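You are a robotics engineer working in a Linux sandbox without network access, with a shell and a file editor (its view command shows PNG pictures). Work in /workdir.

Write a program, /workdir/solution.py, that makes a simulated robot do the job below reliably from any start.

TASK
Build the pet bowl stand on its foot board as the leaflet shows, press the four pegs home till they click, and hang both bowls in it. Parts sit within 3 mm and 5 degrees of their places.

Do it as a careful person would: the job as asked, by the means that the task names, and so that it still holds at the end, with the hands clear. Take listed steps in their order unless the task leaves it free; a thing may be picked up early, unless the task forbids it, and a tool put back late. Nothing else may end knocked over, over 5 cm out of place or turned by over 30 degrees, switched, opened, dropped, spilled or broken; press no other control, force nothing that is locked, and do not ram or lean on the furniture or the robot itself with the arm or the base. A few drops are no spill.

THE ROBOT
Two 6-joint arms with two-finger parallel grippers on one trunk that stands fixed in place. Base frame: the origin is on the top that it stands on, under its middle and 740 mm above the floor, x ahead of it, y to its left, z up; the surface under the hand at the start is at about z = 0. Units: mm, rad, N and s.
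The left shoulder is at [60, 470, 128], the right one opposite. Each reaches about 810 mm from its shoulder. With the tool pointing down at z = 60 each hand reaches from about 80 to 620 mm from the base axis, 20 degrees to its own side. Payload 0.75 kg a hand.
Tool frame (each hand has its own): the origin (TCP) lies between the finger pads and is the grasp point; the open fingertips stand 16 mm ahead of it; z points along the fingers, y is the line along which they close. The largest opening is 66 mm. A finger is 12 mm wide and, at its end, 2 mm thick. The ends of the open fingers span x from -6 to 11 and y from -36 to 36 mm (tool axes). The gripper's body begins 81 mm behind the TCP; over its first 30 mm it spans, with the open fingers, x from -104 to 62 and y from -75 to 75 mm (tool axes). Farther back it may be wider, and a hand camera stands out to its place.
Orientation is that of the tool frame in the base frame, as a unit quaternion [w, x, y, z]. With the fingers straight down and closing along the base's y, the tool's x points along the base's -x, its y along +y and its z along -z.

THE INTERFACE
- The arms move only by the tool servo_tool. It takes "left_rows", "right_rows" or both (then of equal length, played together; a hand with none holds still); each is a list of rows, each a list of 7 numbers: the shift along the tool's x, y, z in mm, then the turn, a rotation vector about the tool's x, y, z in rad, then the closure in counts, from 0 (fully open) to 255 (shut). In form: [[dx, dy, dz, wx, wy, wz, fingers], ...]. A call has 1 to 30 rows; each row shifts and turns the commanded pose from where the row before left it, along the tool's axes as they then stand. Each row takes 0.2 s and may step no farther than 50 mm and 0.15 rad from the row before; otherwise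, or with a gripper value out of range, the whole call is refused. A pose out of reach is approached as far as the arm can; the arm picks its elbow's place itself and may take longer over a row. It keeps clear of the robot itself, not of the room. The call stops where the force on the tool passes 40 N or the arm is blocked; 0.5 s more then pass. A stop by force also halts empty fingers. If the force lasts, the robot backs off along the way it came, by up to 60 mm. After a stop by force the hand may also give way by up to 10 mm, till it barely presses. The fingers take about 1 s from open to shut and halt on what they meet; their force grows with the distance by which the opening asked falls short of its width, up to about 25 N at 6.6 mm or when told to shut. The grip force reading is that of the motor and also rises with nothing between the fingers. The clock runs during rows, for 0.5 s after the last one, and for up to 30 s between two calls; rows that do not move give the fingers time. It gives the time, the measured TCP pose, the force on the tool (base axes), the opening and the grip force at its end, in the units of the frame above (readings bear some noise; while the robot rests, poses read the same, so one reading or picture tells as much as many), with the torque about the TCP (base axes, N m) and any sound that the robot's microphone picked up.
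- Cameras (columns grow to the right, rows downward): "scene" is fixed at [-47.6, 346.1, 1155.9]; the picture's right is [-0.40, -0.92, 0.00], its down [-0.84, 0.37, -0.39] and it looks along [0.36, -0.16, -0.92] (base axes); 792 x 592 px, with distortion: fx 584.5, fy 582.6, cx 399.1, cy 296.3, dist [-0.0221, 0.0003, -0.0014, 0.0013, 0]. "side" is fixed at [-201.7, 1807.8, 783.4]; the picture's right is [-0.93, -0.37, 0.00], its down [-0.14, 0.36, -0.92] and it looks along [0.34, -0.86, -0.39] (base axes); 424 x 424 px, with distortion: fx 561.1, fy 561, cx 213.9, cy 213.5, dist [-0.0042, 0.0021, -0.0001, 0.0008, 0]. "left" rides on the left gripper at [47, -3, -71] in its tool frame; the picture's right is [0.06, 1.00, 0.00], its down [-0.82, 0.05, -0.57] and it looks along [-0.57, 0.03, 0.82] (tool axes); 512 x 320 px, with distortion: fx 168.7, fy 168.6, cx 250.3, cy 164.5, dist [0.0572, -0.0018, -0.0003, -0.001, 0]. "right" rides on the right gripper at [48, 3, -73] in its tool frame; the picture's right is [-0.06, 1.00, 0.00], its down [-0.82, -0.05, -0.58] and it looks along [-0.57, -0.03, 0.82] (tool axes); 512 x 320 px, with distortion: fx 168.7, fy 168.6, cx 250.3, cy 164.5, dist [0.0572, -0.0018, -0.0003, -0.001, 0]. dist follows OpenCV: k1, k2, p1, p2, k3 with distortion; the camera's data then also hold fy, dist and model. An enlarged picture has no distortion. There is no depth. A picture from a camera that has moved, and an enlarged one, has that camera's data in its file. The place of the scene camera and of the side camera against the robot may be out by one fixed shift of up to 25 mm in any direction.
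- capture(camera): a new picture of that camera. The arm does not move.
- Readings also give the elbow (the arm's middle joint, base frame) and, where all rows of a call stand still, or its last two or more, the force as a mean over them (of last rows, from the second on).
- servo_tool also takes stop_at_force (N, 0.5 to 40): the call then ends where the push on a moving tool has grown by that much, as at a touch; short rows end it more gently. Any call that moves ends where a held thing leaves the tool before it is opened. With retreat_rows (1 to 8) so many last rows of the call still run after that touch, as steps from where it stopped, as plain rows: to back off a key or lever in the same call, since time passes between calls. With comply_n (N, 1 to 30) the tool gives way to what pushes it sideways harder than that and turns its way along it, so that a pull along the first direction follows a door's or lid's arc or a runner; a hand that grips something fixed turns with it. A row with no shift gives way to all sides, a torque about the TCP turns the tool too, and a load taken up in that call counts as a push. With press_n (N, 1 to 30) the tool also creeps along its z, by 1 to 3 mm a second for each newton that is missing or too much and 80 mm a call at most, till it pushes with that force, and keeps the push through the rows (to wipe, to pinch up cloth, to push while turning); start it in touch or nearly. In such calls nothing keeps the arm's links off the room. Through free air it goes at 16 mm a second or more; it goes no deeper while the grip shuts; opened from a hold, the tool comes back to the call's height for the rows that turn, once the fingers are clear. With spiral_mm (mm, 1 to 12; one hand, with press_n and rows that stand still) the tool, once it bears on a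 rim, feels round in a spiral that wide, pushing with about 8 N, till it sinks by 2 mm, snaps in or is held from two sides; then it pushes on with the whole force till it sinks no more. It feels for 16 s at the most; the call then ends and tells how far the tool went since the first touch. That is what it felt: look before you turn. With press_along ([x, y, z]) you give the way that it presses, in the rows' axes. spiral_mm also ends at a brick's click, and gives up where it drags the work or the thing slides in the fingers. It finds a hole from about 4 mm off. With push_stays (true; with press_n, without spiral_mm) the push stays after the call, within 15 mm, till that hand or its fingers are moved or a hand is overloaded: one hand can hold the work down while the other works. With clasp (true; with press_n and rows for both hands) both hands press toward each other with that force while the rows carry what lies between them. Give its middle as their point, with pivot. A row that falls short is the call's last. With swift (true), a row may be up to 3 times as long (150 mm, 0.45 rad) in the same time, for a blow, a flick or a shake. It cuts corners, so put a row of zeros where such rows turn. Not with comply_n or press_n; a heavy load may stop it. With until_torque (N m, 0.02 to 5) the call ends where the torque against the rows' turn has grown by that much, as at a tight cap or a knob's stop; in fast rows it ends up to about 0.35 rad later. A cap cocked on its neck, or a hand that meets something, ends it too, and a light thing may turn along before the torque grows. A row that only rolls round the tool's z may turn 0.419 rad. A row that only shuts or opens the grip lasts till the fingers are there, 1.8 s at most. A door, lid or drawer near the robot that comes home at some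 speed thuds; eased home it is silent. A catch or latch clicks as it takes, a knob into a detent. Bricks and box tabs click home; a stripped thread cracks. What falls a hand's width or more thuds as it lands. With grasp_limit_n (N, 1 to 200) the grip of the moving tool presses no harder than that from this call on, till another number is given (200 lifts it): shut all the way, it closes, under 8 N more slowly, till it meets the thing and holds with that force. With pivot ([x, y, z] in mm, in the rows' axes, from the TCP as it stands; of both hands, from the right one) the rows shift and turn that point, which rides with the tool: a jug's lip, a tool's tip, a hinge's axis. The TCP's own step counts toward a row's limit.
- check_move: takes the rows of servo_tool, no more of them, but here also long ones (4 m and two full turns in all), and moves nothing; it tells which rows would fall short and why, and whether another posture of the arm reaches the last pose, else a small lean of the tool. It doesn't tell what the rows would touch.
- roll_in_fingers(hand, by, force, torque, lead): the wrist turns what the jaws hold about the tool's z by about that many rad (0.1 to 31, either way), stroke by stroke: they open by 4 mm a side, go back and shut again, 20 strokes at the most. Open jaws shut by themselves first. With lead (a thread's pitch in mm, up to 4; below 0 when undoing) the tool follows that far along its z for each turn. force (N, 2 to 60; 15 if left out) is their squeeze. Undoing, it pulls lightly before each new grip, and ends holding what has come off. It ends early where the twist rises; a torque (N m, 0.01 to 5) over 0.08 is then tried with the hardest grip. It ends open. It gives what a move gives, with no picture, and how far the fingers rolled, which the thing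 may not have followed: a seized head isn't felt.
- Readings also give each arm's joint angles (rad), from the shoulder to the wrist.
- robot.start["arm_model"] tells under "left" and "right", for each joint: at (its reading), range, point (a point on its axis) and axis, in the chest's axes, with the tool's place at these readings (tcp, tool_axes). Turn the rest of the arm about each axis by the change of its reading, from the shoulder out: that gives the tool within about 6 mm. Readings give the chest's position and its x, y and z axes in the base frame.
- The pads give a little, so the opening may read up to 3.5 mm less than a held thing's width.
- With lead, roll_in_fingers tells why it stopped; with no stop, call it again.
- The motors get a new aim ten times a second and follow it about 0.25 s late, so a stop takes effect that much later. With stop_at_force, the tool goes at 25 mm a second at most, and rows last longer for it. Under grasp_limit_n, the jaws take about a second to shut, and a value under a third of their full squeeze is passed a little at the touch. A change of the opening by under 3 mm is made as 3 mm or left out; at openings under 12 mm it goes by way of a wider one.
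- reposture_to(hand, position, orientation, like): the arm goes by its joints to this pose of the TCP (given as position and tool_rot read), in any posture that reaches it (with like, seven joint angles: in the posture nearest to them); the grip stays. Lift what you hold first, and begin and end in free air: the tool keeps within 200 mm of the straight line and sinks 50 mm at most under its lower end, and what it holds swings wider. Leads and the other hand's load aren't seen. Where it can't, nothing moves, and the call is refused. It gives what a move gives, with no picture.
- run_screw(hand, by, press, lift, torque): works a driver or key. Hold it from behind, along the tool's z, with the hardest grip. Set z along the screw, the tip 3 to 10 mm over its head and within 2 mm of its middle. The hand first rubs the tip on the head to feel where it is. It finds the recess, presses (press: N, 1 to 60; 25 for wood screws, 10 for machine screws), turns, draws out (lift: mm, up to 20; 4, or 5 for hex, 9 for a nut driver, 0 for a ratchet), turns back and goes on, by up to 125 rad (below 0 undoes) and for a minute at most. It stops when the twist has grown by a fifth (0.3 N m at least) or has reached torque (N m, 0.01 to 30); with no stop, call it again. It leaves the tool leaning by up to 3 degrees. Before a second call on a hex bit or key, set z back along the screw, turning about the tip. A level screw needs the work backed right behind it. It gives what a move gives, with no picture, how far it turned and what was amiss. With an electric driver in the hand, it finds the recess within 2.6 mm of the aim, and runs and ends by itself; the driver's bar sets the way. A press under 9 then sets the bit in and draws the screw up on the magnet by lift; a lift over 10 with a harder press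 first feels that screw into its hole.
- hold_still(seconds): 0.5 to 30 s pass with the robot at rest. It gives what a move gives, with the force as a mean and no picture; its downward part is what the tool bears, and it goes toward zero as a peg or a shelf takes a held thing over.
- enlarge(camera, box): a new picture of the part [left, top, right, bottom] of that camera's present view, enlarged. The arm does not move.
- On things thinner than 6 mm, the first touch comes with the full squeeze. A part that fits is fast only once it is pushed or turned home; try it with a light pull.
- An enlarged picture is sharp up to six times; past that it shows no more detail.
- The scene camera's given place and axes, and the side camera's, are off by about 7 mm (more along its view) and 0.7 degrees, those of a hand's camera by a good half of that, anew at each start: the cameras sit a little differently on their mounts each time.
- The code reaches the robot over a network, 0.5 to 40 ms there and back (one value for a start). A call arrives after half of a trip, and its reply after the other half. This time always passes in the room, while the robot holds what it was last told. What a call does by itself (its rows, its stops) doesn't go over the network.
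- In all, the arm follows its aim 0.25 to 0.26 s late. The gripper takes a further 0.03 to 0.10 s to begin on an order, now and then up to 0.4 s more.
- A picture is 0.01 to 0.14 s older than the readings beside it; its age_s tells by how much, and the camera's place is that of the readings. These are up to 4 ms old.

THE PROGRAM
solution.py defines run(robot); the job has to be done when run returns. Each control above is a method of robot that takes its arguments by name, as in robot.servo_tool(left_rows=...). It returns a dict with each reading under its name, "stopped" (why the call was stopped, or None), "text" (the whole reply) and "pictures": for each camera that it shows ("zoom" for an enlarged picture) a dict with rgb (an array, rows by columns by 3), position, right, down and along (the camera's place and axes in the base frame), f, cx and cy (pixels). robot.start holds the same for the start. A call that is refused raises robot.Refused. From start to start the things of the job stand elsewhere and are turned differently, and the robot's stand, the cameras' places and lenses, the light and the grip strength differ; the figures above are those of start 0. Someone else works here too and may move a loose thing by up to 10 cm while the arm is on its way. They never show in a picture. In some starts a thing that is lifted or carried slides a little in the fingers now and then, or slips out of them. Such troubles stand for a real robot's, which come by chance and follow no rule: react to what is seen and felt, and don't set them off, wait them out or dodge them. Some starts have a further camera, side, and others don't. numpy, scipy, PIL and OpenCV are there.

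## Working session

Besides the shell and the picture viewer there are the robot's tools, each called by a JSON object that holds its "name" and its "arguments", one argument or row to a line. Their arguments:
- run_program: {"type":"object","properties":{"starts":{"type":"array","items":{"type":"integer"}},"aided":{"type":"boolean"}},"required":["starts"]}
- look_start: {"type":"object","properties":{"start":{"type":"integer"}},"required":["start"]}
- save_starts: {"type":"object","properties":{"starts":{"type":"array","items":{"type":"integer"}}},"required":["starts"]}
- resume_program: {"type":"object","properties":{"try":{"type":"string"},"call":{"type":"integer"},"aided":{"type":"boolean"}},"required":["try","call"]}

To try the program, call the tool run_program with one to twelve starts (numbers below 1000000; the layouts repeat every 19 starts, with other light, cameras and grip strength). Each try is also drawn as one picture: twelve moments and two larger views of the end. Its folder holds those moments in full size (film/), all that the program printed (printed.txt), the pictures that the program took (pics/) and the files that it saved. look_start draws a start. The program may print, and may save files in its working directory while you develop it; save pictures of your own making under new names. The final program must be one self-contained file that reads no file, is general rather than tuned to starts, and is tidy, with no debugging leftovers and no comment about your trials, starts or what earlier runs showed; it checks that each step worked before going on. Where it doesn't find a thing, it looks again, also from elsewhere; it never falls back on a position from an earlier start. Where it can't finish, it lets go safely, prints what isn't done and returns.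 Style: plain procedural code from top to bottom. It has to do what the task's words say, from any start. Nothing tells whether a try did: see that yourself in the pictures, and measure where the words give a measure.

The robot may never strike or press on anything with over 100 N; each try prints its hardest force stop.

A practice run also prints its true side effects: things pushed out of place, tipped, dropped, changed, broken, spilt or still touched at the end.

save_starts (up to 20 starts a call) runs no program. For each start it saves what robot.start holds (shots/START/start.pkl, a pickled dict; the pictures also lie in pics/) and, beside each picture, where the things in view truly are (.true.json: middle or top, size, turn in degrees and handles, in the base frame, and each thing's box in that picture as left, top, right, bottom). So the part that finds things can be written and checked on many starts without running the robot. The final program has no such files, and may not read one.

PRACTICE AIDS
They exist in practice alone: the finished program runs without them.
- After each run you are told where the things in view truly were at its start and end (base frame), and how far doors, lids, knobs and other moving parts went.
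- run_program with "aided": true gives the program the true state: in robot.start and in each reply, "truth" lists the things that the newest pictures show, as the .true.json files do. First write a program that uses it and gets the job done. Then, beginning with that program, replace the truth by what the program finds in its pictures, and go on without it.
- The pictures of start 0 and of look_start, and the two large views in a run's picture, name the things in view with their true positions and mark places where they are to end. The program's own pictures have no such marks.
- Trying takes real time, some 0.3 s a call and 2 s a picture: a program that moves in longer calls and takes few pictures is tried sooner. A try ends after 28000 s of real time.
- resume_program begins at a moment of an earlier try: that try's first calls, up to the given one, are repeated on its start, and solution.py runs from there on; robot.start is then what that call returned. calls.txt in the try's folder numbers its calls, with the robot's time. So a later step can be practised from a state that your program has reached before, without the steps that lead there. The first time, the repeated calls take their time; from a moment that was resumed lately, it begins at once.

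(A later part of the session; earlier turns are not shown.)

```bash
cd /workdir && cat src/h_move.py src/i_map.py
```

```text
# ---------------------------------------------------------------- moving joints that stick

STIFFNESS = np.array([43., 265, 227, 10.4, 37, 10.4])
LAG_MEAN = np.array([[0, 0, 2.5, 0], [0, -20, 9, 6], [-2.5, 0, 7.5, 0], [0, 0, 2.5, 0], [0, 0, 3, 0], [0, 0, 2.5, 0]]) * 1e-3
LAG_SPREAD = np.array([[2, 0, 2, 0], [6, 6, 4, 4], [4, 3, 3, 2], [3, 0, 2, 0], [3, 0, 2, 0], [3, 0, 2, 0]]) * 1e-3
LAG_DRIFT = np.array([1, 3, 2.5, 2, 2.5, 1.5]) * 1e-3
RESTING = np.array([-0.5, -0.7, 2.05, 0, 1.6, 0])
PARKED = np.array([-1.75, 0.3, 0.78, 0, 1.7, 0])


def lag_terms(q, ways):
    """A joint trails its command by a sag and, the way it moves, by friction; both grow with the reach."""
    fore = FORE * np.sin(q[1] + q[2])
    reach = np.array([0, (UPPER * np.sin(q[1] + CRANK) + fore) / 400, fore / 300, 0, 0, 0])
    return np.column_stack([np.ones(6), reach, ways, ways * reach])


def lag(hand, q, ways):
    return (lag_terms(q, ways) * arms[hand]['lag']).sum(1)


def learn_lag(hand, aim, ways, travel):
    arm = arms[hand]
    terms, miss = lag_terms(arm['q'], ways), aim - arm['q'] - lag(hand, arm['q'], ways)
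    for j, (h, P) in enumerate(zip(terms, arm['lag cov'])):
        P[0, 0] += LAG_DRIFT[j] ** 2 * min(1.0, 0.03 + travel / 150)
        if ways[j]:
            gain = P @ h / (h @ P @ h + 2e-3 ** 2)
            arm['lag'][j] += gain * np.clip(miss[j], -0.012, 0.012)
            P -= np.outer(gain, h @ P)


def note_reply(reply):
    state['reply'] = reply
    state['clicks'] += any(sound in str(reply.get('heard')) for sound in ('snap', 'click'))
    for hand, arm in arms.items():
        note_joints(hand, read_joints(reply, hand))
        arm['width'] = reply[hand + '_gripper_width']


def play(aims, **options):
    """Commands each hand through its list of joint angles; tells why the call stopped, if it did."""
    poses = {hand: [arms[hand]['aim']] + [fk(hand, q) for q in qs] for hand, qs in aims.items()}
    rows = {hand: [] for hand in aims}
    for i in range(max(map(len, aims.values()))):
        ends = {hand: (P[min(i, len(P) - 1)], P[min(i + 1, len(P) - 1)]) for hand, P in poses.items()}
        n = 1 + int(max(np.max(np.divide(gap(A, B), (49, 8.4))) for A, B in ends.values()))
        for hand, (A, B) in ends.items():
            for k in range(n):
                step = untwist(inv(blend(A, B, k / n)) @ blend(A, B, (k + 1) / n))
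                rows[hand].append([float(v) for v in step] + [arms[hand]['closure']])
    for first in range(0, max(map(len, rows.values())), 30):
        reply = state['robot'].servo_tool(**{hand + '_rows': r[first:first + 30] for hand, r in rows.items()}, **options)
        note_reply(reply)
        if reply['stopped']:
            for hand in aims:
                arms[hand].update(aim=read_pose(reply, hand), adrift=True)
            return reply['stopped']
    for hand, P in poses.items():
        arms[hand]['aim'] = P[-1]
    return None


def reset_command(hand):
    """In free air, makes the arm's commanded pose known again."""
    arm = arms[hand]
    q = arm['q'] + lag(hand, arm['q'], np.zeros(6))
    T = fk(hand, q)
    x, y, z, w = Rotation.from_matrix(T[:3, :3]).as_quat()
    try:
        note_reply(state['robot'].reposture_to(hand=hand, position=T[:3, 3].tolist(), orientation=[float(v) for v in (w, x, y, z)],
                                               like=np.insert(q, 2, 0).tolist()))
        arm.update(aim=T, adrift=False)
    except state['robot'].Refused:
        arm['lag cov'][:, 0, 0] += 0.01 ** 2


def paced(hand, path, pace):
    """Commands for a path of true joint angles, eased in and out, and the way each joint ends up moving."""
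    path = np.array([joints(hand)] + list(path)) - arms[hand]['offsets']
    poses = [fk(hand, q) for q in path]
    along = np.r_[0, np.cumsum([np.max(np.divide(gap(A, B), (46, 7.8))) + 1e-9 for A, B in zip(poses, poses[1:])])]
    n = int(np.ceil(along[-1] / pace + 1.2))
    speed = np.minimum(1, np.minimum((np.arange(n) + 1) / 1.7, (n - np.arange(n)) / 2.7))
    qs = np.column_stack([np.interp(np.r_[0, np.cumsum(speed)] / speed.sum(), along / along[-1], column) for column in path.T])
    ways = np.sign(np.diff(qs, axis=0)) * (np.abs(np.diff(qs, axis=0)) > 3e-4)
    aims = [q + lag(hand, q, way) for q, way in zip(qs[1:], ways)]
    return aims + aims[-1:], ways[-1] * (np.abs(qs[-1] - qs[max(0, n - 3)]) > 0.008)


def follow(paths, pace=1.0, free=True, **options):
    """Moves each hand along its path; only in free air does this teach the lags."""
    plans = {hand: paced(hand, path, pace) for hand, path in paths.items()}
    before = {hand: locate(hand) for hand in paths}
    stopped = play({hand: aims for hand, (aims, _) in plans.items()}, **options)
    for hand, (aims, ways) in plans.items():
        if free and not stopped:
            learn_lag(hand, aims[-1], ways, gap(before[hand], locate(hand))[0])
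    return stopped


def flange_goal(hand, T):
    return inv(things[hand + ' base']['T']) @ T @ inv(things[hand]['T'])


def solve(hand, T, near=None, margin=0.12):
    """True joint angles for a tool pose, well within the limits and away from the singular postures."""
    q = ik(hand, flange_goal(hand, T), near)
    if q is None or (q < Q_MIN + margin).any() or (q > Q_MAX - margin).any() or q[2] < 0.3 + 1.5 * margin or q[4] < 2.5 * margin:
        return None
    return q


def straight(hand, q, A, B, margin=0.12):
    """The joint path that takes the tool in a line from A, where the arm is at q, to B."""
    path, n = [], 1 + int(np.max(np.divide(gap(A, B), (15, 5))))
    for i in range(n):
        last, q = q, solve(hand, blend(A, B, (i + 1) / n), q, margin)
        if q is None or np.abs(q - last).max() > 0.4:
            return None
        path.append(q)
    return path


def slide(hand, T, pace=0.5, **options):
    """Moves the tool in a line to T; tells what went wrong, if anything."""
    path = straight(hand, joints(hand), locate(hand), T, 0.03)
    return follow({hand: path}, pace, **options) if path else 'out of reach'


def shortfall(hand, T, point):
    now = locate(hand)
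    return np.r_[apply(T, point) - apply(now, point), rotvec(T @ inv(now))]


def settle(hand, T, point, within, tries=5):
    """Nudges the joints till a point of the tool is where T puts it, to within (level mm, height mm, tilt and turn in degrees)."""
    arm, boost = arms[hand], np.zeros(6)
    limit = np.r_[within[0], within[0], within[1], np.radians([within[2], within[2], within[3]])]
    for attempt in range(tries + 1):
        miss = shortfall(hand, T, point)
        good = np.abs(miss) < limit
        if good.all() or attempt == tries:
            return good.all()
        J, q = jacobian(hand, joints(hand), point), arm['q']
        step = np.zeros(6)
        if not good[3:].all():
            step = np.linalg.solve(J, miss)
            step[3:] *= np.abs(step[3:]) > 0.5 * limit[3:].min()
        if good[2]:
            miss[2] = 0
        step[:3] = np.linalg.solve(J[:3, :3], miss[:3] - J[:3, 3:] @ step[3:])
        step[:3] *= np.abs(step[:3]) * np.linalg.norm(J[:3, :3] / limit[:3, None], axis=0) > 0.4
        step *= min(1.0, 0.06 / np.abs(step).max(initial=1e-9))
        ways = np.sign(step)
        aim = q + step + lag(hand, q, ways) + ways * np.maximum(boost * ways, 0)
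        if play({hand: [aim, aim]}):
            return False
        moved = (arm['q'] - q) * ways > 0.001
        boost = np.where(moved, 0, ways * (np.maximum(boost * ways, 0) + 0.0015))
        learn_lag(hand, aim, ways * moved, 0)


def set_fingers(hand, width):
    arms[hand]['closure'] = int(np.clip(round((66 - width) / 0.2588), 0, 255))


def grip(hand, width):
    """Opens or shuts the fingers with the arm at rest, and tells the opening they come to."""
    set_fingers(hand, width)
    note_reply(state['robot'].servo_tool(**{hand + '_rows': [[0, 0, 0, 0, 0, 0, arms[hand]['closure']]]}))
    return arms[hand]['width']


# ---------------------------------------------------------------- finding a free way

def load_of(hand):
    return (held(hand), things[held(hand)]['T']) if held(hand) else None


def obstacles(hand, skip=()):
    return walls_of(room_bodies([held(hand), *skip]) + arm_bodies(OTHER[hand]))


def room_at(hand, q, walls, width=None, load=None, enough=40.0):
    """The clearance of an arm at q; its upper arm, which starts at its own pedestal, is left out."""
    return clearance([b for b in arm_bodies(hand, q, width, load) if b[0] is not UPPER_ARM], walls, enough)


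def route(hand, goal, start=None, skip=()):
    """A joint path to the goal that keeps clear of everything: the direct one, or one arched over it."""
    start = joints(hand) if start is None else start
    walls, load = obstacles(hand, skip), load_of(hand)
    width = max(arms[hand]['width'], 0 if load else 66 - 0.2588 * arms[hand]['closure'])
    ends = [room_at(hand, q, walls, width, load) for q in (start, goal)]
    tips = [fk(hand, q)[:3, 3] for q in (start, goal)]
    n = 8 + int(np.abs((goal - start) * [500, 500, 400, 200, 200, 120]).max() / 20)
    s, rng = np.linspace(0, 1, n + 1)[1:, None], np.random.default_rng(1)
    arch = np.minimum(1, np.minimum(s, 1 - s) / 0.3)
    arch = arch * (2 - arch)
    bulges = [np.array([0, -a, -b, 0, 0, 0]) for a, b in ((0, 0), (0.08, 0.05), (0.16, 0.1), (0.3, 0.1), (0.3, -0.15), (0.45, 0.2), (0.6, -0.1))]
    bulges += list(rng.normal([0, -0.35, 0, 0, 0, 0], [0.3, 0.25, 0.3, 0.3, 0.3, 0.3], (40, 6)))
    for wanted in (25, 12):
        for i, bulge in enumerate(bulges):
            share = s if i == 0 else s * s * (3 - 2 * s)
            path = start + share * (goal - start) + arch * bulge
            if (path < Q_MIN + 0.08).any() or (path > Q_MAX - 0.08).any() or path[:, 2].min() < 0.35 or path[:, 4].min() < min(0.25, start[4]):
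                continue
            for q in path[rng.permutation(n)]:
                tip = fk(hand, q)[:3, 3]
                need = min([wanted] + [end - 2 + 0.15 * np.linalg.norm(tip - p) for end, p in zip(ends, tips)])
                if room_at(hand, q, walls, width, load, need + 1) < need:
                    break
            else:
                return list(path)
    return None


def travel(hand, goal, skip=()):
    """Takes an arm through free air to true joint angles; tells what went wrong, if anything."""
    if arms[hand]['adrift'] and room_at(hand, joints(hand), obstacles(hand), None, load_of(hand)) > 15:
        reset_command(hand)
    if np.abs(goal - joints(hand)).max() < 0.02:
        return None
    path = route(hand, goal, skip=skip)
    return follow({hand: path}) if path else 'no free way'


def withdraw(posture, hands=tuple(SIDE)):
    """Takes the arms, together if that is safe, to a posture out of the way."""
    hands = [hand for hand in hands if np.abs(posture - joints(hand)).max() > 0.15]
    paths = {hand: route(hand, posture) for hand in hands if not arms[hand]['adrift']}
    if len(paths) == 2 and all(paths.values()) and all(min(SIDE[h] * -fk(h, q)[1, 3] for q in paths[h]) > 120 for h in SIDE):
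        follow(paths)
    for hand in hands + hands[:1]:
        if np.abs(posture - joints(hand)).max() > 0.15:
            travel(hand, posture)


# ---------------------------------------------------------------- the survey, and getting to know the arms

WOOD = ['top', 'leg', 'long rail', 'end rail', 'cross rail']
AT_REST = (1e3, 1e3, 0.15), (0.1, 0.1, 1e3)


def begin(robot):
    """Sets up the filter from the first readings."""
    for table in (state, things, arms):
        table.clear()
    lenses = {camera: as_view(robot.start['pictures'][camera]) for camera in ('scene', 'left', 'right')}
    state.update(robot=robot, reply=robot.start, cov=np.zeros((0, 0)), lens=lenses, fixtures=[], seated={0: 'board'}, mishaps={}, clicks=0)
    for lens in lenses.values():
        lens['grey'] = bench_colour(lens)
    hang('scene camera', None, lenses['scene']['T'], doubt((14, 14, 18), 0.8))
    for hand in SIDE:
        q = read_joints(robot.start, hand)
        T, mount = fk(hand, q), inv(fk(hand, q)) @ lenses[hand]['T']
        arms[hand] = dict(q=q, offsets=np.zeros(6), mount=mount, width=robot.start[hand + '_gripper_width'], closure=0, aim=T, adrift=True,
                          lag=LAG_MEAN.copy(), **{'lag cov': np.array([np.diag(s ** 2) for s in LAG_SPREAD])})
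        hang(hand + ' base', None, np.eye(4), spread(np.eye(4), (6, 6, 3), (0.15, 0.15, 0.4), pose(SHOULDER[hand])))
        hang(hand + ' arm', hand + ' base', T, np.diag(np.radians([0.01, 0.4, 0.5, 2.2, 2.2, 2.2]) ** 2))
        hang(hand, hand + ' arm', np.eye(4), WOBBLE)
        hang(hand + ' camera', hand, mount, doubt((3.2, 3.2, 5.5), 0.5))
        hang(hand + ' fingers', hand, np.eye(4), doubt(0.01, 0.01))
    note_reply(robot.start)


def bench_picture():
    """The whole bench from the scene camera, put together from enlarged pictures."""
    lens = dict(state['lens']['scene'], T=locate('scene camera'))
    uv = project(lens, np.array(list(itertools.product(range(BENCH[0], BENCH[1], 20), range(BENCH[2], BENCH[3], 20), [0.0]))))
    uv, size = uv[in_picture(lens, uv)], np.array(lens['rgb'].shape[1::-1]) / 2.4
    lo, hi = uv.min(0), np.maximum(uv.max(0), uv.min(0) + size)
    starts = [np.linspace(a, b - s, int(np.ceil((b - a) / (s - 12)))) for a, b, s in zip(lo, hi, size)]
    boxes = [np.r_[c, c + size] for c in map(np.array, itertools.product(*starts)) if ((uv > c) & (uv < c + size)).all(1).any()]
    tiles = [as_view(state['robot'].enlarge(camera='scene', box=[int(v) for v in b])['pictures']['zoom']) for b in boxes]
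    return dict(stitch(tiles), T=lens['T'], frame='scene camera', grey=lens['grey'])


def unexplained(view, skip=()):
    """The pixels of the bench that no known part covers."""
    area = np.zeros(view['rgb'].shape[:2], np.uint8)
    cv2.fillConvexPoly(area, project(view, [(BENCH[i], BENCH[j], 0) for i, j in ((0, 2), (0, 3), (1, 3), (1, 2))]).astype(np.int32), 1)
    for name in parts():
        if not things[name]['lost'] and kind_of(name) not in skip:
            cv2.fillConvexPoly(area, hull_pixels(view, SHAPES[kind_of(name)], locate(name), 2), 0)
    for body, T in state['fixtures']:
        cv2.fillConvexPoly(area, cv2.convexHull(project(view, apply(T, body['skin'])).clip(-1e4, 1e4).astype(np.int32)), 0)
    return area


def missing(kind):
    """The names of a kind's parts whose place is not known."""
    names = [f'{kind} {i + 1}' if SHAPES[kind]['count'] > 1 else kind for i in range(SHAPES[kind]['count'])]
    return [name for name in names if name not in things or things[name]['lost']]


def enter(view, kind, T, rest):
    """Enters a part found at T, where it must lie as rest does but for a level shift and turn."""
    name, camera = missing(kind)[0], locate(view['frame'])
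    cov = spread(T, (1, 1, 30), 1e-3, facing(T[:3, 3], T[:3, 3] - camera[:3, 3], EY)) + spread(T, 1e-3, (2, 2, 1))
    hang(name, view['frame'], inv(camera) @ T, cov, kind=kind, lost=False, lead=0.0, handled=0)
    rehang(name, None, 0)
    turn = (T @ inv(rest))[:3, :3]
    level = pose(T[:3, 3] * [1, 1, 0], rot(EZ * np.arctan2(turn[1, 0] - turn[0, 1], turn[0, 0] + turn[1, 1]))) @ rest
    expect(name, None, level, spread(level, *AT_REST) + (kind == 'peg') * doubt(0.3, 2))
    observe(view, name)
    return name


def settle_twin(view, name):
    """Turns a part's frame so that its slots or its notch agree with the pictures so far; tells if it had to."""
    view['T'], shape, walls = locate(view['frame']), SHAPES[kind_of(name)], screens(view, name)
    scores = np.array([edge_support(view, shape, locate(name) @ pose(R=R), walls) for R in shape['twins']])
    scores[0] += things[name]['lead']
    turn_frame(name, pose(R=shape['twins'][scores.argmax()]))
    things[name]['lead'] = np.diff(np.sort(scores))[-1]
    return scores.argmax() > 0


def turn_frame(name, turn):
    at, A = things[name]['at'], adjoint(inv(turn))
    things[name]['T'] = things[name]['T'] @ turn
    state['cov'][at] = A @ state['cov'][at]
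    state['cov'][:, at] = state['cov'][:, at] @ A.T


def find_standing_pegs(view):
    """Pegs in their holder show as dark heads over its holes."""
    view['T'] = locate(view['frame'])
    T, ring = locate('holder'), np.array(ring_points(EZ * 20, 6.5, (0, 90)))[:, :3]
    bare = np.median(sample(view['rgb'], project(view, apply(T, [(x, 0, 10) for x in (-80, -44, 0, 44, 80)]))), 0)
    for x, y in HOLDER_HOLES:
        U = pose(apply(T, (x, y, 0)) * [1, 1, 0] + EZ * 25)
        head = np.median(sample(view['rgb'], project(view, apply(U, ring))), 0)
        known = any(gap(locate(name), U)[0] < 10 for name in parts('peg') if not things[name]['lost'])
        if head[1] < 0.65 * bare[1] and missing('peg') and not known:
            enter(view, 'peg', U, pose(EZ * 25))


def gather(view, kinds, level=0.0):
    """Enters the missing parts of these kinds that a picture from above shows lying at a level."""
    kinds = [kind for kind in kinds if missing(kind)]
    if kinds:
        view.update(T=locate(view['frame']), backdrop=None)
        loose = min(1.0, np.trace(relative(view['frame'], None)[2][3:5, 3:5]) / np.radians(1) ** 2)
        for hit in find_parts(view, kinds, unexplained(view, ['board', 'top'] if level else []), level, loose):
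            if missing(hit['kind']):
                name = enter(view, hit['kind'], locate(view['frame']) @ hit['seen'], hit['rest'])
                if 'twins' in SHAPES[hit['kind']]:
                    close = take_picture('scene', corners_of(name, 5))
                    observe(close, name)
                    settle_twin(close, name)


def stand_shape():
    """Once rails hide the board's edges, the stand is known by the wooden parts built in, as one shape."""
    built = [SEATS[index] for index in state['seated'] if SEATS[index]['kind'] in WOOD]
    if len(built) > 4:
        spans = [np.sort(apply(seat['T'], np.outer((-1, 1), SHAPES[seat['kind']]['half'])).round(1), 0) for seat in built]
        return dict(block_shape([span.clip((-999, -999, 12)).T.ravel() for span in spans]), material='pine', half=SHAPES['board']['half'])


def survey(posture=PARKED):
    """With the arms out of the way, checks the stand and the loose parts and looks for those that are missing."""
    withdraw(posture)
    view = bench_picture()
    for name in parts():
        if name == 'board':
            recheck(view, name, spread(locate(name), (50, 50, 0), (0, 0, 12)), stand_shape())
        elif not things[name]['lost'] and things[name]['parent'] is None and observe(view, name) is False:
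            things[name]['lost'] = True
    for kinds in (['board'], ['holder'], WOOD, ['bowl']):
        gather(view, kinds)
    if not missing('holder'):
        find_standing_pegs(view)
    gather(view, ['peg'])
    state['fixtures'] = state['fixtures'] or find_leaflet(view, unexplained(view))
    return view


def viewpoint(hand, target, distance, avoid=()):
    """A posture from which a hand's camera sees a point clear of the fingers, unlike the postures to avoid."""
    rng, walls, best = np.random.default_rng(len(avoid)), obstacles(hand), None
    mount = things[hand + ' camera']['T'][:3, 3]
    for _ in range(300):
        toward = unit(target - SHOULDER[hand])
        T = facing((0, 0, 0), toward * rng.uniform(0, 1.2) - EZ + rng.normal(0, 0.45, 3), rng.normal(size=3))
        T[:3, 3] = target - T[:3, :3] @ (mount + unit([-0.15, 0, 1]) * distance * rng.uniform(0.9, 1.4))
        q = solve(hand, T, margin=0.2)
        if q is None or abs(q[3]) > 1.6 or T[2, 3] < 130 or T[2, 2] > -0.5:
            continue
        unlike = min([np.linalg.norm((q - other)[3:]) for other in avoid], default=0)
        cost = np.abs(q - joints(hand)).max() + np.linalg.norm(T[:3, 3] - target) / 200 - 2 * min(unlike, 1.3)
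        if (best is None or cost < best[0]) and room_at(hand, q, walls, 66, load_of(hand)) > 30:
            best = cost, q
    return None if best is None else best[1]


def calibrate(hand):
    """Learns how a hand's camera sits, from its fingers, and how the arm misreads, from known parts; tells if that worked."""
    postures, good = [], 0
    own = sorted(parts(*WOOD), key=lambda name: np.linalg.norm(locate(name)[:3, 3] - SHOULDER[hand] - [250, 150 * SIDE[hand], 0]))
    for name in ['board', 'board'] + own[:1] + ['board'] * 3:
        q = viewpoint(hand, locate(name)[:3, 3], 260, postures)
        if q is None or travel(hand, q):
            continue
        postures.append(q)
        view = take_picture(hand)
        if np.trace(relative(hand + ' camera', hand)[2][:3, :3]) > 0.5:
            for width in (14, 34):
                shape = finger_shape(grip(hand, width))
                observe(dict(take_picture(hand), open=view['rgb']), hand + ' fingers', shape, 0.75)
            grip(hand, 66)
        if observe(view, name, least=0.7):
            good += 1
            for other in nearby(hand, 5):
                if other != name:
                    observe(view, other, least=0.7)
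        if good == 3:
            break
    withdraw(RESTING, [hand])
    return good >= 2
```

```bash
cd /workdir && cat src/j_plan.py src/l_run.py src/x_dev.py tmp/dev.py
```

```text
# ---------------------------------------------------------------- where the parts belong, and how they can be held

def seat_table():
    """The seats in the leaflet's order: pose on the board, depth of the fit, and the points of earlier seats that take the part."""
    seats = []

    def add(kind, x, y, z, yaw, depth, mates):
        seats.append(dict(kind=kind, T=pose((x, y, z)) @ turned(EZ, yaw), depth=depth, mates=[(m, np.r_[p, z]) for m, p in mates]))

    add('board', 0, 0, 0, 0, 0, [])
    for (x, y), yaw in zip(CORNERS, (0, 270, 90, 180)):
        add('leg', x, y, 48.7, yaw, 16.8, [(0, (x - 20, y)), (0, (x + 20, y))])
    for y, yaw, legs in ((-66, 0, (1, 3)), (66, 180, (2, 4))):
        add('long rail', 0, y, 88.2, yaw, 28, zip(legs, [(-134, y), (134, y)]))
    for x, legs in ((-145, (1, 2)), (145, (3, 4))):
        add('end rail', x, 0, 88.2, 90, 28, zip(legs, [(x, -55), (x, 55)]))
    add('cross rail', 0, 0, 92.2, 90, 20, [(5, (0, -61)), (6, (0, 61))])
    add('top', 0, 0, 109.2, 0, 0, enumerate(CORNERS, 1))
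    for x, y in CORNERS:
        add('peg', x, y, 107.2, 0, 30, [(10, (x - 20, y)), (10, (x + 20, y))])
    for x, y in BOWL_HOLES:
        add('bowl', x, y, 97.5, 0, 39, [(10, (x - 20, y)), (10, (x + 20, y))])
    return seats


SEATS = seat_table()
PINCH, FINGERTIP = np.array([4.3, 0, 10]), np.array([4.3, 0, 16.3])
SPINS = [rot(EZ * k * np.pi / 12) for k in range(24)]
ALIKE = {'end rail': HALF_TURNS, 'cross rail': HALF_TURNS, 'top': HALF_TURNS, 'peg': SPINS, 'bowl': SPINS}
PASSED_ON = ('leg', 'long rail', 'end rail', 'cross rail')
LET_GO_ABOVE = {'peg': 6, 'bowl': 13}
LEEWAY = {'leg': 2.5, 'long rail': (9, 4), 'end rail': (9, 4), 'cross rail': (9, 4), 'top': 1.6, 'peg': 3, 'bowl': 4}
PUSHES = {'leg': (8, 16), 'long rail': (5, 10), 'end rail': (5, 10), 'cross rail': (5, 10), 'peg': (10, 17, 24, 31)}


def seat_pose(index, foot=None):
    """Where a part has to go, given where the parts that take it (or just the one under a foot) really are."""
    seat, board = SEATS[index], locate('board')
    if any(m not in state['seated'] for m, _ in seat['mates']):
        return board @ seat['T']
    meant = np.array([p for _, p in seat['mates']])
    found = np.array([apply(inv(board) @ locate(state['seated'][m]) @ inv(SEATS[m]['T']), p) for m, p in seat['mates']])
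    a, b = meant - meant.mean(0), found - found.mean(0)
    yaw = np.arctan2(np.cross(a, b)[:, 2].sum(), (a * b).sum())
    used = slice(None) if foot is None or 'rail' not in seat['kind'] else [np.linalg.norm(meant - apply(seat['T'], foot), axis=1).argmin()]
    return board @ pose(found[used].mean(0), rot(EZ * yaw)) @ pose(-meant[used].mean(0)) @ seat['T']


def pinches(point, inward, across, width, pitches, cost=0.0):
    """Tool poses in a part's frame that pinch a point from one side, at some pitches and either way round."""
    return [dict(T=facing(point, inward, way * across) @ turned(EY, pitch) @ pose(-PINCH), width=width, cost=cost)
            for way in (1, -1) for pitch in pitches]


def grasp_list(kind):
    fan, grasps = (0, -20, 20, -35, 35), []
    if kind == 'leg':
        for across in (EX, EY):
            grasps += pinches((0, 0, 20), -EZ, across, 30, (0, -20, 20, -35, 35, -50, 50))
            for way in (1, -1):
                grasps += pinches((0, 0, -17), way * np.cross(across, EZ), across, 30, fan)
    elif 'rail' in kind:
        height = SHAPES[kind]['half'][2]
        for x, cost in ((-18, 0), (18, 0), (-60, 0.5), (60, 0.5)) if kind == 'long rail' else ((0, 0), (-28, 0.4), (28, 0.4)):
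            for way in (1, -1) if kind == 'long rail' else (1,):
                grasps += pinches((x, 0, way * (14 - height) / 2), -way * EZ, EY, 14, fan, cost)
                grasps += pinches((x, way * 3, 0), -way * EY, EZ, 2 * height, fan, cost)
    elif kind == 'top':
        grasps = pinches((0, 0, 2.5), -EZ, EX, 27.5, (0, -12, 12, -24, 24, -34, 34))
    elif kind == 'peg':
        for pitch in (0, 20, 42, 60, 80, 100, 120):
            grasps += [dict(g, T=g['T'] @ pose(-2.4 * EZ)) for g in pinches((0, 0, 14.5), -EZ, EY, 18, (pitch, -pitch) if pitch else (0,))
                       if g['T'][1, 1] > 0]
    elif kind == 'bowl':
        grasps = pinches((58, 0, 15), -EZ, EX, 10, (0, -15, 15, -28, 28))
    hull = walls_of(HULLS[kind])
    return [g for g in grasps if clearance(hand_bodies(g['T'], 66)[8:], hull) > 6]


GRASPS = {kind: grasp_list(kind) for kind in SHAPES}


# ---------------------------------------------------------------- planning a part's way into its seat

STANDOFF = 65


def backed(T, distance):
    return T @ pose(-EZ * distance)


def raised(T, height):
    return pose(EZ * height) @ T


def tilt_of(T):
    return np.degrees(np.arccos(np.clip(-T[2, 2], -1, 1)))


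def strain(q):
    """How awkward a posture is: stretched out, or with the wrist straight, folded or wrung."""
    return (3 * max(0, 0.95 - q[2]) + 2 * max(0, 0.7 - q[4]) + 3 * max(0, q[4] - 1.85)
            + 0.5 * max(0, abs(q[3]) - 0.8) + 0.2 * max(0, abs(q[5]) - 2))


def stances(hand, grasp, poses, lift, fuss):
    """The ways a hand can reach a part at one of these poses, back off and lift it, as (cost, pose's number, postures), best first."""
    found = []
    for i, P in enumerate(poses):
        T = P @ grasp['T']
        q = solve(hand, T) if tilt_of(T) < 53 and abs(T[2, 1]) < 0.45 else None
        others = [] if q is None else [solve(hand, U, q, 0.07) for U in (backed(T, STANDOFF), raised(T, lift))]
        if others and all(o is not None and np.abs(o - q).max() < 0.8 for o in others):
            cost = grasp['cost'] + fuss * (tilt_of(T) / 45) ** 2 + 2 * T[2, 1] ** 2 + max(map(strain, [q] + others))
            found.append((cost, i, [q] + others))
    return sorted(found, key=lambda f: f[0])


def crowding(hand, grasp, postures, walls):
    """The widest opening for which there is room at the postures, and what the lack of room costs."""
    bodies = [arm_bodies(hand, q, 66) for q in postures]
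    body = min(clearance(b[1:2] + b[10:], walls, 22) for b in bodies)
    for extra in (28, 18, 11) if body > 7 else ():
        opening = min(66, grasp['width'] + extra)
        fingers = arm_bodies(hand, postures[0], opening)[2:10]
        tips, sides = clearance(fingers, walls, 8), clearance([(s, raised(T, 5)) for s, T in fingers], walls, 8)
        if tips > 0.3 and sides > min(4, extra / 5):
            return opening, (22 - body) / 20 + (28 - extra) / 30
    return None, np.inf


def best_stance(hand, grasp, poses, lift, fuss, walls):
    """The least costly stance for which there is room: (cost, pose's number, opening), or None."""
    best = None
    for cost, i, postures in stances(hand, grasp, poses, lift, fuss)[:12]:
        if best is None or cost < best[0]:
            opening, more = crowding(hand, grasp, postures, walls)
            if opening and (best is None or cost + more < best[0]):
                best = cost + more, i, opening
    return best


def meeting(name, giver, held_by, taken_by, walls):
    """The cost of passing a part from one hand to the other, and its pose for that."""
    G = {giver: held_by['T'], OTHER[giver]: taken_by['T']}
    wide = [min(66, g['width'] + 24) for g in (held_by, taken_by)]
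    room = min(clearance(hand_bodies(backed(held_by['T'], a), wide[0] if a else held_by['width']),
                         walls_of(hand_bodies(backed(taken_by['T'], b), wide[1])), 18) for a, b in ((0, 0), (0, 30), (5, 0), (30, 0)))
    across, down = G['right'][:3, 2] - G['left'][:3, 2], G['right'][:3, 2] + G['left'][:3, 2]
    if room < 8 or np.linalg.norm(across) < 0.5:
        return np.inf, None
    middle = (G['left'][:3, 3] + G['right'][:3, 3]) / 2
    centred, found = inv(facing(middle, -down + 1e-3 * G['left'][:3, 0], across)), []
    for x, y, z, pitch, roll in itertools.product((270, 350), (0, -70, 70), (220, 290), (0, -30, 25), (0, -20, 20)):
        M = pose((x, y, z)) @ turned(EY, pitch) @ turned(EX, roll) @ centred
        qs = [(hand, solve(hand, backed(M @ G[hand], d), None, 0.15)) for hand in SIDE for d in (0, STANDOFF)]
        if all(q is not None for _, q in qs) and all(np.abs(qs[k][1] - qs[k + 1][1]).max() < 0.8 for k in (0, 2)):
            found.append((sum(strain(q) for _, q in qs) / 2 + z / 1000 + abs(pitch) / 300 + abs(roll) / 200, M, qs))
    for cost, M, qs in sorted(found, key=lambda f: f[0])[:25]:
        apart = clearance(arm_bodies(*qs[0], 66)[:2], walls_of(arm_bodies(*qs[2], 66)))
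        if apart > 30 and clearance(part_bodies(name, M), walls) > 30 and all(room_at(hand, q, walls, 66) > 30 for hand, q in qs):
            return 0.8 + cost + (18 - room) / 15, M
    return np.inf, None


def free_spots(name, walls):
    """Poses in which a part could be put down on the bench, well clear of the rest."""
    rng, shape, spots = np.random.default_rng(len(state['mishaps'])), SHAPES[kind_of(name)], []
    rests = [rest @ pose(R=R) for rest in shape['rests'] for R in shape.get('twins', [np.eye(3)])]
    for x, y, yaw in rng.uniform((130, -380, 0), (540, 600, 360), (3000, 3)):
        M = pose((x, y, 0)) @ turned(EZ, yaw) @ rests[len(spots) % len(rests)]
        if len(spots) < 200 + 40 * len(rests) and clearance(part_bodies(name, M), walls[1:], 30) >= 30:
            spots.append(M)
    return spots


def alike_turns(kind):
    return [pose(R=R) for R in ALIKE.get(kind, [np.eye(3)])]


def empty_seats(kind):
    return [index for index, seat in enumerate(SEATS) if seat['kind'] == kind and index not in state['seated']]


def loose_parts(*kinds):
    return [name for name in parts(*kinds) if not things[name]['lost'] and name not in state['seated'].values()]


def still_to_come(kind):
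    """The solids of the parts that are yet to be built in before those of a kind."""
    first = [seat['kind'] for seat in SEATS].index(kind)
    return [(s, seat_pose(i) @ U) for i in range(first) if i not in state['seated'] for s, U in HULLS[SEATS[i]['kind']]]


def shunned(*key):
    return state['mishaps'].get(key, 0)


def ways_to_pick(name, walls):
    """For each hand and grasp with which a part can be picked up: the cost and the step."""
    found, turns = {}, alike_turns(kind_of(name))
    for hand, (g, grasp) in itertools.product(SIDE, enumerate(GRASPS[kind_of(name)])):
        best = best_stance(hand, grasp, [locate(name) @ S for S in turns], 50, 0.4, walls)
        if best:
            found[hand, g] = best[0] + shunned(name, hand, g) + shunned(name), dict(
                do='pick', hand=hand, name=name, grasp=dict(grasp, T=turns[best[1]] @ grasp['T']), opening=best[2], blame=(name, hand, g))
    return found


def ways_to_place(kind, grasps, nodes, walls):
    """The same for putting a part of a kind into an empty seat. Awkward seats are favoured, as they only get harder."""
    found, turns = {}, alike_turns(kind)
    for index in empty_seats(kind):
        poses = [raised(seat_pose(index), LET_GO_ABOVE.get(kind, 0)) @ S for S in turns]
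        options = {node: best_stance(node[0], grasps[node[1]], poses, SEATS[index]['depth'] + 30, 1.5, walls) for node in nodes}
        options = {node: best for node, best in options.items() if best}
        for node, (cost, i, opening) in options.items():
            cost += shunned(index, node[0]) - 1.5 * min(options.values())[0]
            if node not in found or cost < found[node][0]:
                found[node] = cost, dict(do='place', hand=node[0], seat=index, turn=inv(turns[i]), opening=opening, blame=(index, node[0]))
    return found


def hemmed_in(name):
    """Tells if a part lies so close to the board that the growing stand will put it out of reach."""
    later = walls_of(still_to_come(kind_of(name)), 8)
    return (clearance(part_bodies(name), later, 200) < 200 and not ways_to_pick(name, np.concatenate([walls_of(room_bodies([name])), later])))


def plan(names, squeeze=0):
    """The first step of the best way to bring one of these like parts into a seat, or None if there is no way.

    A way is a chain of (hand, grasp), linked by passing the part on or by putting it down. A part whose turn has not
    come yet is only put down where it will be easy to get. With squeeze, the hands may come so much closer to things."""
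    name, kind = names[0], kind_of(names[0])
    grasps, turns, holder, later = list(GRASPS[kind]), alike_turns(kind), things[name]['parent'], still_to_come(kind)

    def around(skip, more=()):
        walls = walls_of(room_bodies(skip) + list(more), -squeeze)
        walls[0, :, 3] -= 0.8 * squeeze
        return walls

    room = around([name] if holder or len(names) == 1 else [], later)
    nodes, starts = list(itertools.product(SIDE, range(len(grasps)))), {}
    if holder:
        grasps.append(dict(T=inv(things[name]['T']), width=arms[holder]['width'], cost=0))
        starts[holder, len(grasps) - 1] = 0, None
    for other in () if holder else names:
        for node, option in ways_to_pick(other, around([other])).items():
            starts[node] = min(option, starts.get(node, option), key=lambda o: o[0])
    ends = ways_to_place(kind, grasps, nodes + list(starts) * bool(holder), room)
    spots = functools.cache(lambda: free_spots(name, room))

    @functools.cache
    def on_bench(node):
        found = {}
        for cost, i, postures in stances(node[0], grasps[node[1]], [M @ S for M in spots() for S in turns], 50, 0.4):
            found.setdefault(i // len(turns), (cost, i % len(turns), postures))
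        return found

    @functools.cache
    def room_on_bench(node, i):
        return crowding(node[0], grasps[node[1]], on_bench(node)[i][2], room)

    @functools.cache
    def link(a, b):
        options = [(np.inf, None)]
        for S in turns if a[0] != b[0] and kind in PASSED_ON and not later else ():
            taken_by = dict(grasps[b[1]], T=S @ grasps[b[1]]['T'])
            cost, M = meeting(name, a[0], grasps[a[1]], taken_by, room)
            options.append((cost, dict(do='pass', hand=a[0], at=M, grasp=taken_by, blame=(kind, b))))
        shared = sorted(on_bench(a).keys() & on_bench(b).keys(), key=lambda i: on_bench(a)[i][0] + on_bench(b)[i][0])
        for i in shared[:20]:
            cost = 0.8 + on_bench(a)[i][0] + on_bench(b)[i][0]
            if cost < min(option[0] for option in options) and room_on_bench(a, i)[0]:
                options.append((cost + room_on_bench(a, i)[1] + room_on_bench(b, i)[1], dict(
                    do='put down', hand=a[0], at=spots()[i] @ turns[on_bench(a)[i][1]], opening=room_on_bench(a, i)[0], blame=(kind, b))))
        cost, step = min(options, key=lambda option: option[0])
        return cost + shunned(kind, b) + 0.4 * things[name]['handled'], step

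    chains = [(starts[a][0] + ends[a][0], [a]) for a in starts if a in ends and not later]
    chains += [(starts[a][0] + ends[b][0] + 1.0, [a, b]) for a in starts for b in ends if a != b or later]
    best = np.inf, None
    for relay in (False, True):
        if relay:
            chains = [(starts[a][0] + ends[b][0] + grasps[m[1]]['cost'] + 2.0, [a, m, b]) for a in starts for b in ends for m in nodes]
        before = link.cache_info().currsize
        for bound, chain in sorted(chains, key=lambda c: c[0]):
            if bound >= best[0] or link.cache_info().currsize - before > (40 if best[1] else 500):
                break
            cost = starts[chain[0]][0] + ends[chain[-1]][0]
            for a, b in zip(chain, chain[1:]):
                cost += link(a, b)[0] if cost < best[0] else 0
            if cost < best[0]:
                best = cost, chain
    cost, chain = best
    return chain and dict(starts[chain[0]][1] or (link(*chain[:2]) if len(chain) > 1 else ends[chain[0]])[1], cost=cost, chain=chain)


# ---------------------------------------------------------------- the job

STEPS = {'pick': pick, 'pass': pass_on, 'put down': put_down, 'place': place}


def look_for(kinds):
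    """Searches the bench till no part of these kinds is missing, with the arms out of the way to one side and then to others."""
    for posture in (PARKED, RESTING, RESTING + [0.9, 0, 0, 0, 0, 0]):
        view = survey(posture)
        for level in {locate(name)[2, 3] + SHAPES[name]['half'][2] for name in parts('board', 'top') if not things[name]['lost']}:
            for kind in set(kinds) - {'board'}:
                gather(view, [kind], level)
        if not any(map(missing, kinds)):
            return


def kind_due():
    return next((seat['kind'] for index, seat in enumerate(SEATS) if index not in state['seated']), None)


def next_step():
    """Plans for the part in hand, else for one that the stand would hem in, else for those whose turn it is."""
    in_hand = [held(hand) for hand in SIDE if held(hand)]
    early = [name for name in loose_parts('long rail', 'end rail', 'cross rail', 'peg', 'bowl')
             if not in_hand and len(state['seated']) == 1 and things[name]['handled'] < 2 and hemmed_in(name)]
    for names in [in_hand] if in_hand else [[name] for name in early] + [loose_parts(kind_due())]:
        for squeeze in (0, 3, 6) if names else ():
            step = plan(names, squeeze)
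            if step:
                return step
    return None


def build():
    """Fills the seats in the leaflet's order, planning each step afresh from what is known."""
    searches = 0
    while kind_due() and sum(state['mishaps'].values()) < 12 and searches < 3:
        step = next_step()
        if step is None:
            look_for([kind_due()])
            searches += 1
            continue
        name = step.get('name') or held(step['hand'])
        trouble = STEPS[step['do']](step)
        things[name]['handled'] += step['do'] in ('pass', 'put down')
        if trouble and trouble != 'turned otherwise':
            state['mishaps'][step['blame']] = shunned(*step['blame']) + 0.5
        if things[name]['lost']:
            look_for([kind_of(name)])
        elif trouble and step['do'] == 'place':
            survey()
        searches = 0


def run(robot):
    begin(robot)
    look_for(list(SHAPES))
    calibrate('left')
    calibrate('right')
    build()
    withdraw(RESTING)


# ================================================================ DEV ONLY
import pickle, time, os, sys, traceback, copy
np.set_printoptions(suppress=True, linewidth=200, precision=1)
DEV = dict(calls=[], n=0, out=None, t0=time.process_time(), w0=time.time())
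def log(*a):
    if DEV['out'] is None: DEV['out'] = open('dbg.txt', 'w')
    print('%3d %5.0f' % (DEV['n'], state['reply']['t'] if state else 0), *a, file=DEV['out'], flush=True)
def tw(T):
    x = untwist(T); return np.r_[x[:3], np.degrees(x[3:])]
def sd(C):
    x = np.sqrt(np.abs(np.diag(C))); return np.r_[x[:3], np.degrees(x[3:])]
class Rec:
    def __init__(s, robot): s.r = robot; s.start = robot.start; s.Refused = robot.Refused
    def __getattr__(s, k):
        def f(**kw):
            r = getattr(s.r, k)(**kw); DEV['n'] += 1
            DEV['calls'].append((k, kw, {a: b if a != 'pictures' else {c: {x: y for x, y in p.items() if x != 'rgb'} for c, p in b.items()} for a, b in r.items()}))
            if 'text' in r and not r.get('pictures'):
                head = [l for l in r['text'].split('\n') if not l.startswith(('t:', 'left', 'right', 'chest', 'stops so', 'truth'))]
                if head: log('REPLY', k, head)
            if r.get('truth'): DEV['truth'] = r['truth']
            return r
        return f
def overlay(view, shape, T, colour, walls=None):
    k = 2 if view['rgb'].shape[1] <= 512 else 1
    if 'dbg' not in view:
        view['dbg'] = cv2.resize(view['rgb'].clip(0, 255).astype(np.uint8), None, fx=k, fy=k); view['n'] = DEV['n']
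    for u in edges_in_view(view, shape, T, walls)[3]:
        x, y = np.round((u + .5) * k - .5).astype(int); view["dbg"][y:y + 2, x:x + 2] = colour
    os.makedirs('dbg', exist_ok=True); cv2.imwrite('dbg/%03d.jpg' % view['n'], view['dbg'][..., ::-1], [cv2.IMWRITE_JPEG_QUALITY, 92, cv2.IMWRITE_JPEG_SAMPLING_FACTOR, cv2.IMWRITE_JPEG_SAMPLING_FACTOR_444])
_observe, _refine = observe, refine
def refine(views, shape, T, prior, cov, walls=None, *a):
    r = _refine(views, shape, T, prior, cov, walls, *a); DEV['fit'] = (r, walls, shape); return r
def observe(view, name, *a, **k):
    DEV['fit'] = None; X, _, C = relative(name, view['frame']); T = locate(name); V = locate(view['frame'])
    ok = _observe(view, name, *a, **k)
    if DEV['fit']:
        (U, post, share), walls, shape = DEV['fit']; v = dict(view, T=V)
        if not ok: overlay(v, shape, T, (255, 0, 255), walls)
        overlay(v, shape, U, (0, 0, 255) if ok else (255, 0, 0), walls); view['dbg'], view['n'] = v['dbg'], v['n']
        DEV.setdefault('obs', []).append(dict(n=DEV['n'], name=name, frame=view['frame'], V=V, T=T, C=C, walls=walls, backdrop=view.get('backdrop'), ok=ok, U=U, share=share))
        log('   obs', view['frame'][:5], name, ok, '%.2f' % share, tw(inv(T) @ U), 'prior', sd(C))
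    return ok
def checkpoint(tag):
    pickle.dump(({k: v for k, v in state.items() if k != 'robot'}, things, arms, DEV['n']), open('ck_%d.pkl' % DEV['n'], 'wb')); log('CHECKPOINT', tag)
def restore(robot, path):
    s, t, a, DEV['n'] = pickle.load(open(path, 'rb'))
    for d, e in ((state, s), (things, t), (arms, a)): d.clear(); d.update(e)
    state['robot'] = robot; state.setdefault('clicks', 0); [things[n].setdefault('handled', 0) for n in parts()]
    if 'left_position' in robot.start: note_reply(robot.start)
def report():
    for n in parts(): log('  part', n, locate(n)[:3, 3], locate(n)[2, :3], things[n]['parent'], 'LOST' if things[n]['lost'] else '')
    for h in SIDE: log('  arm', h, np.degrees(arms[h]['offsets']), 'base', tw(inv(pose(SHOULDER[h])) @ things[h + ' base']['T'] @ pose(SHOULDER[h])), 'mount', tw(inv(arms[h]['mount']) @ things[h + ' camera']['T']), 'lag', (arms[h]['lag'] * 1e3).round().astype(int).tolist())
def traced(name):
    f = globals()[name]
    def g(*a, **k):
        t = time.process_time(); r = f(*a, **k)
        short = lambda x: x if isinstance(x, (str, bool, int, type(None))) else round(float(x), 1) if isinstance(x, (float, np.floating)) else bool(x) if isinstance(x, np.bool_) else '.'
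        log(name, *[short(x) for x in a], '->', short(r), 'cpu %.1f' % (time.process_time() - t) if time.process_time() - t > .5 else ''); return r
    globals()[name] = g
job = run
def run(robot):
    robot = Rec(robot)
    try:
        main(robot)
    except Enough:
        pass
    except Exception:
        log(traceback.format_exc()); print(traceback.format_exc()[-600:])
    finally:
        pickle.dump(DEV['calls'], open('calls.pkl', 'wb')); pickle.dump(DEV.get('obs', []), open('obs.pkl', 'wb'))
        if state: report(); checkpoint('end')
        print('seated', len(state.get('seated', ())) - 1, 'cpu %.0f wall %.0f' % (time.process_time() - DEV['t0'], time.time() - DEV['w0']))
for n in ('survey','look_for','calibrate','travel','settle_twin','close_in','take','slide','watch','insert','insert_rail','lay_on','pick','pass_on','put_down','place','grip','make_sure'): traced(n)
def where(hand=None):
    n=DEV.get('name'); i=DEV.get('seat')
    if n is None or i is None: return ''
    return (str(misfit(n,i).round(1).tolist()).replace(',',''),tw(inv(seat_pose(i))@locate(n))[3:])+(('F',state['reply'][hand+'_contact_force']) if hand else ())
_settle,_dip,_bear,_feel,_slide,_lu,_lg,_fo,_ins,_press,_plan=settle,dip,bear_down,feel_in,slide,line_up,let_go,feet_out,inspect,press,plan
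def settle(hand,T,point,within,*a):
    n=DEV['n']; m0=shortfall(hand,T,point); r=_settle(hand,T,point,within,*a); m=shortfall(hand,T,point)
    log('  settle',r,DEV['n']-n,np.r_[m0[:3],np.degrees(m0[3:])],'->',np.r_[m[:3],np.degrees(m[3:])]); return r
def dip(hand,point,d):
    r=_dip(hand,point,d); log('  dip %.1f'%d,r or '',*where(hand)); return r
def bear_down(hand,T,point,f,*a):
    r=_bear(hand,T,point,f,*a); log('  bear',f,r,'short',shortfall(hand,T,point)[:3],'tilt %.0f'%tilt_of(T),'F',state['reply'][hand+'_contact_force']); return r
def feel_in(hand,*a):
    t=state['reply']['t']; r=_feel(hand,*a); log('  feel',*a,r,'%.1f s'%(state['reply']['t']-t),*where(hand)); return r
def slide(hand,*a,**k):
    r=_slide(hand,*a,**k)
    if k.get('free') is False and held(hand): log('  slid',r or '',*where(hand))
    return r
def line_up(hand,*a):
    r=_lu(hand,*a); log('  lined',a[-1][0].round(),'tilt %.0f'%tilt_of(locate(hand)),*where()); return r
def let_go(hand,*a):
    log('  letgo',*where(hand)); return _lg(hand,*a)
def feet_out(hand,*a):
    r=_fo(hand,*a); log('  out',r[0].astype(int),int(r[1]),*where()); return r
def inspect(hand,name,index):
    r=_ins(hand,name,index); log('  inspect',r,*where(),'sd',sd(relative(name,'board')[2])); return r
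def press(hand,name,index):
    r=_press(hand,name,index); log('  pressed',r); return r
class Enough(Exception): pass
_next=next_step
def next_step():
    checkpoint('plan'); kind=kind_due()
    if sum(state['mishaps'].values())>DEV.get('cap',3) or kind==DEV.get('until'): raise Enough
    t=time.process_time(); step=_next()
    if step is None: log('NO PLAN',kind); print('no plan',kind); return
    log('STEP',*[v for k,v in step.items() if k in ('do','hand','name','seat','chain','opening')],'%.1f'%step['cost'],'cpu %.0f'%(time.process_time()-t)); DEV['seat']=step.get('seat'); DEV['name']=held(step['hand'])
    return step
def stepper(k,f):
    def g(step):
        r=f(step)
        if k=='place' and not r: log('SEATED')
        if r and r!='turned otherwise': print(step.get('name') or DEV['name'],k,r[:40])
        return r
    return g
STEPS={k:stepper(k,f) for k,f in {'pick':pick,'pass':pass_on,'put down':put_down,'place':place}.items()}
def resume(robot,*runs):
    import glob
    best=[]
    for f in [f for run in runs for f in glob.glob('/workdir/runs/%s*/ck_*.pkl'%run)]:
        r=pickle.load(open(f,'rb'))[0]['reply']; dt=robot.start['t']-r['t']
        if -0.2<dt<60: best.append((0.02*dt+sum(np.abs(np.subtract(r[h+'_position'],robot.start.get(h+'_position',r[h+'_position']))).max() for h in SIDE),f))
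    print('resume',min(best)); restore(robot,min(best)[1])
```

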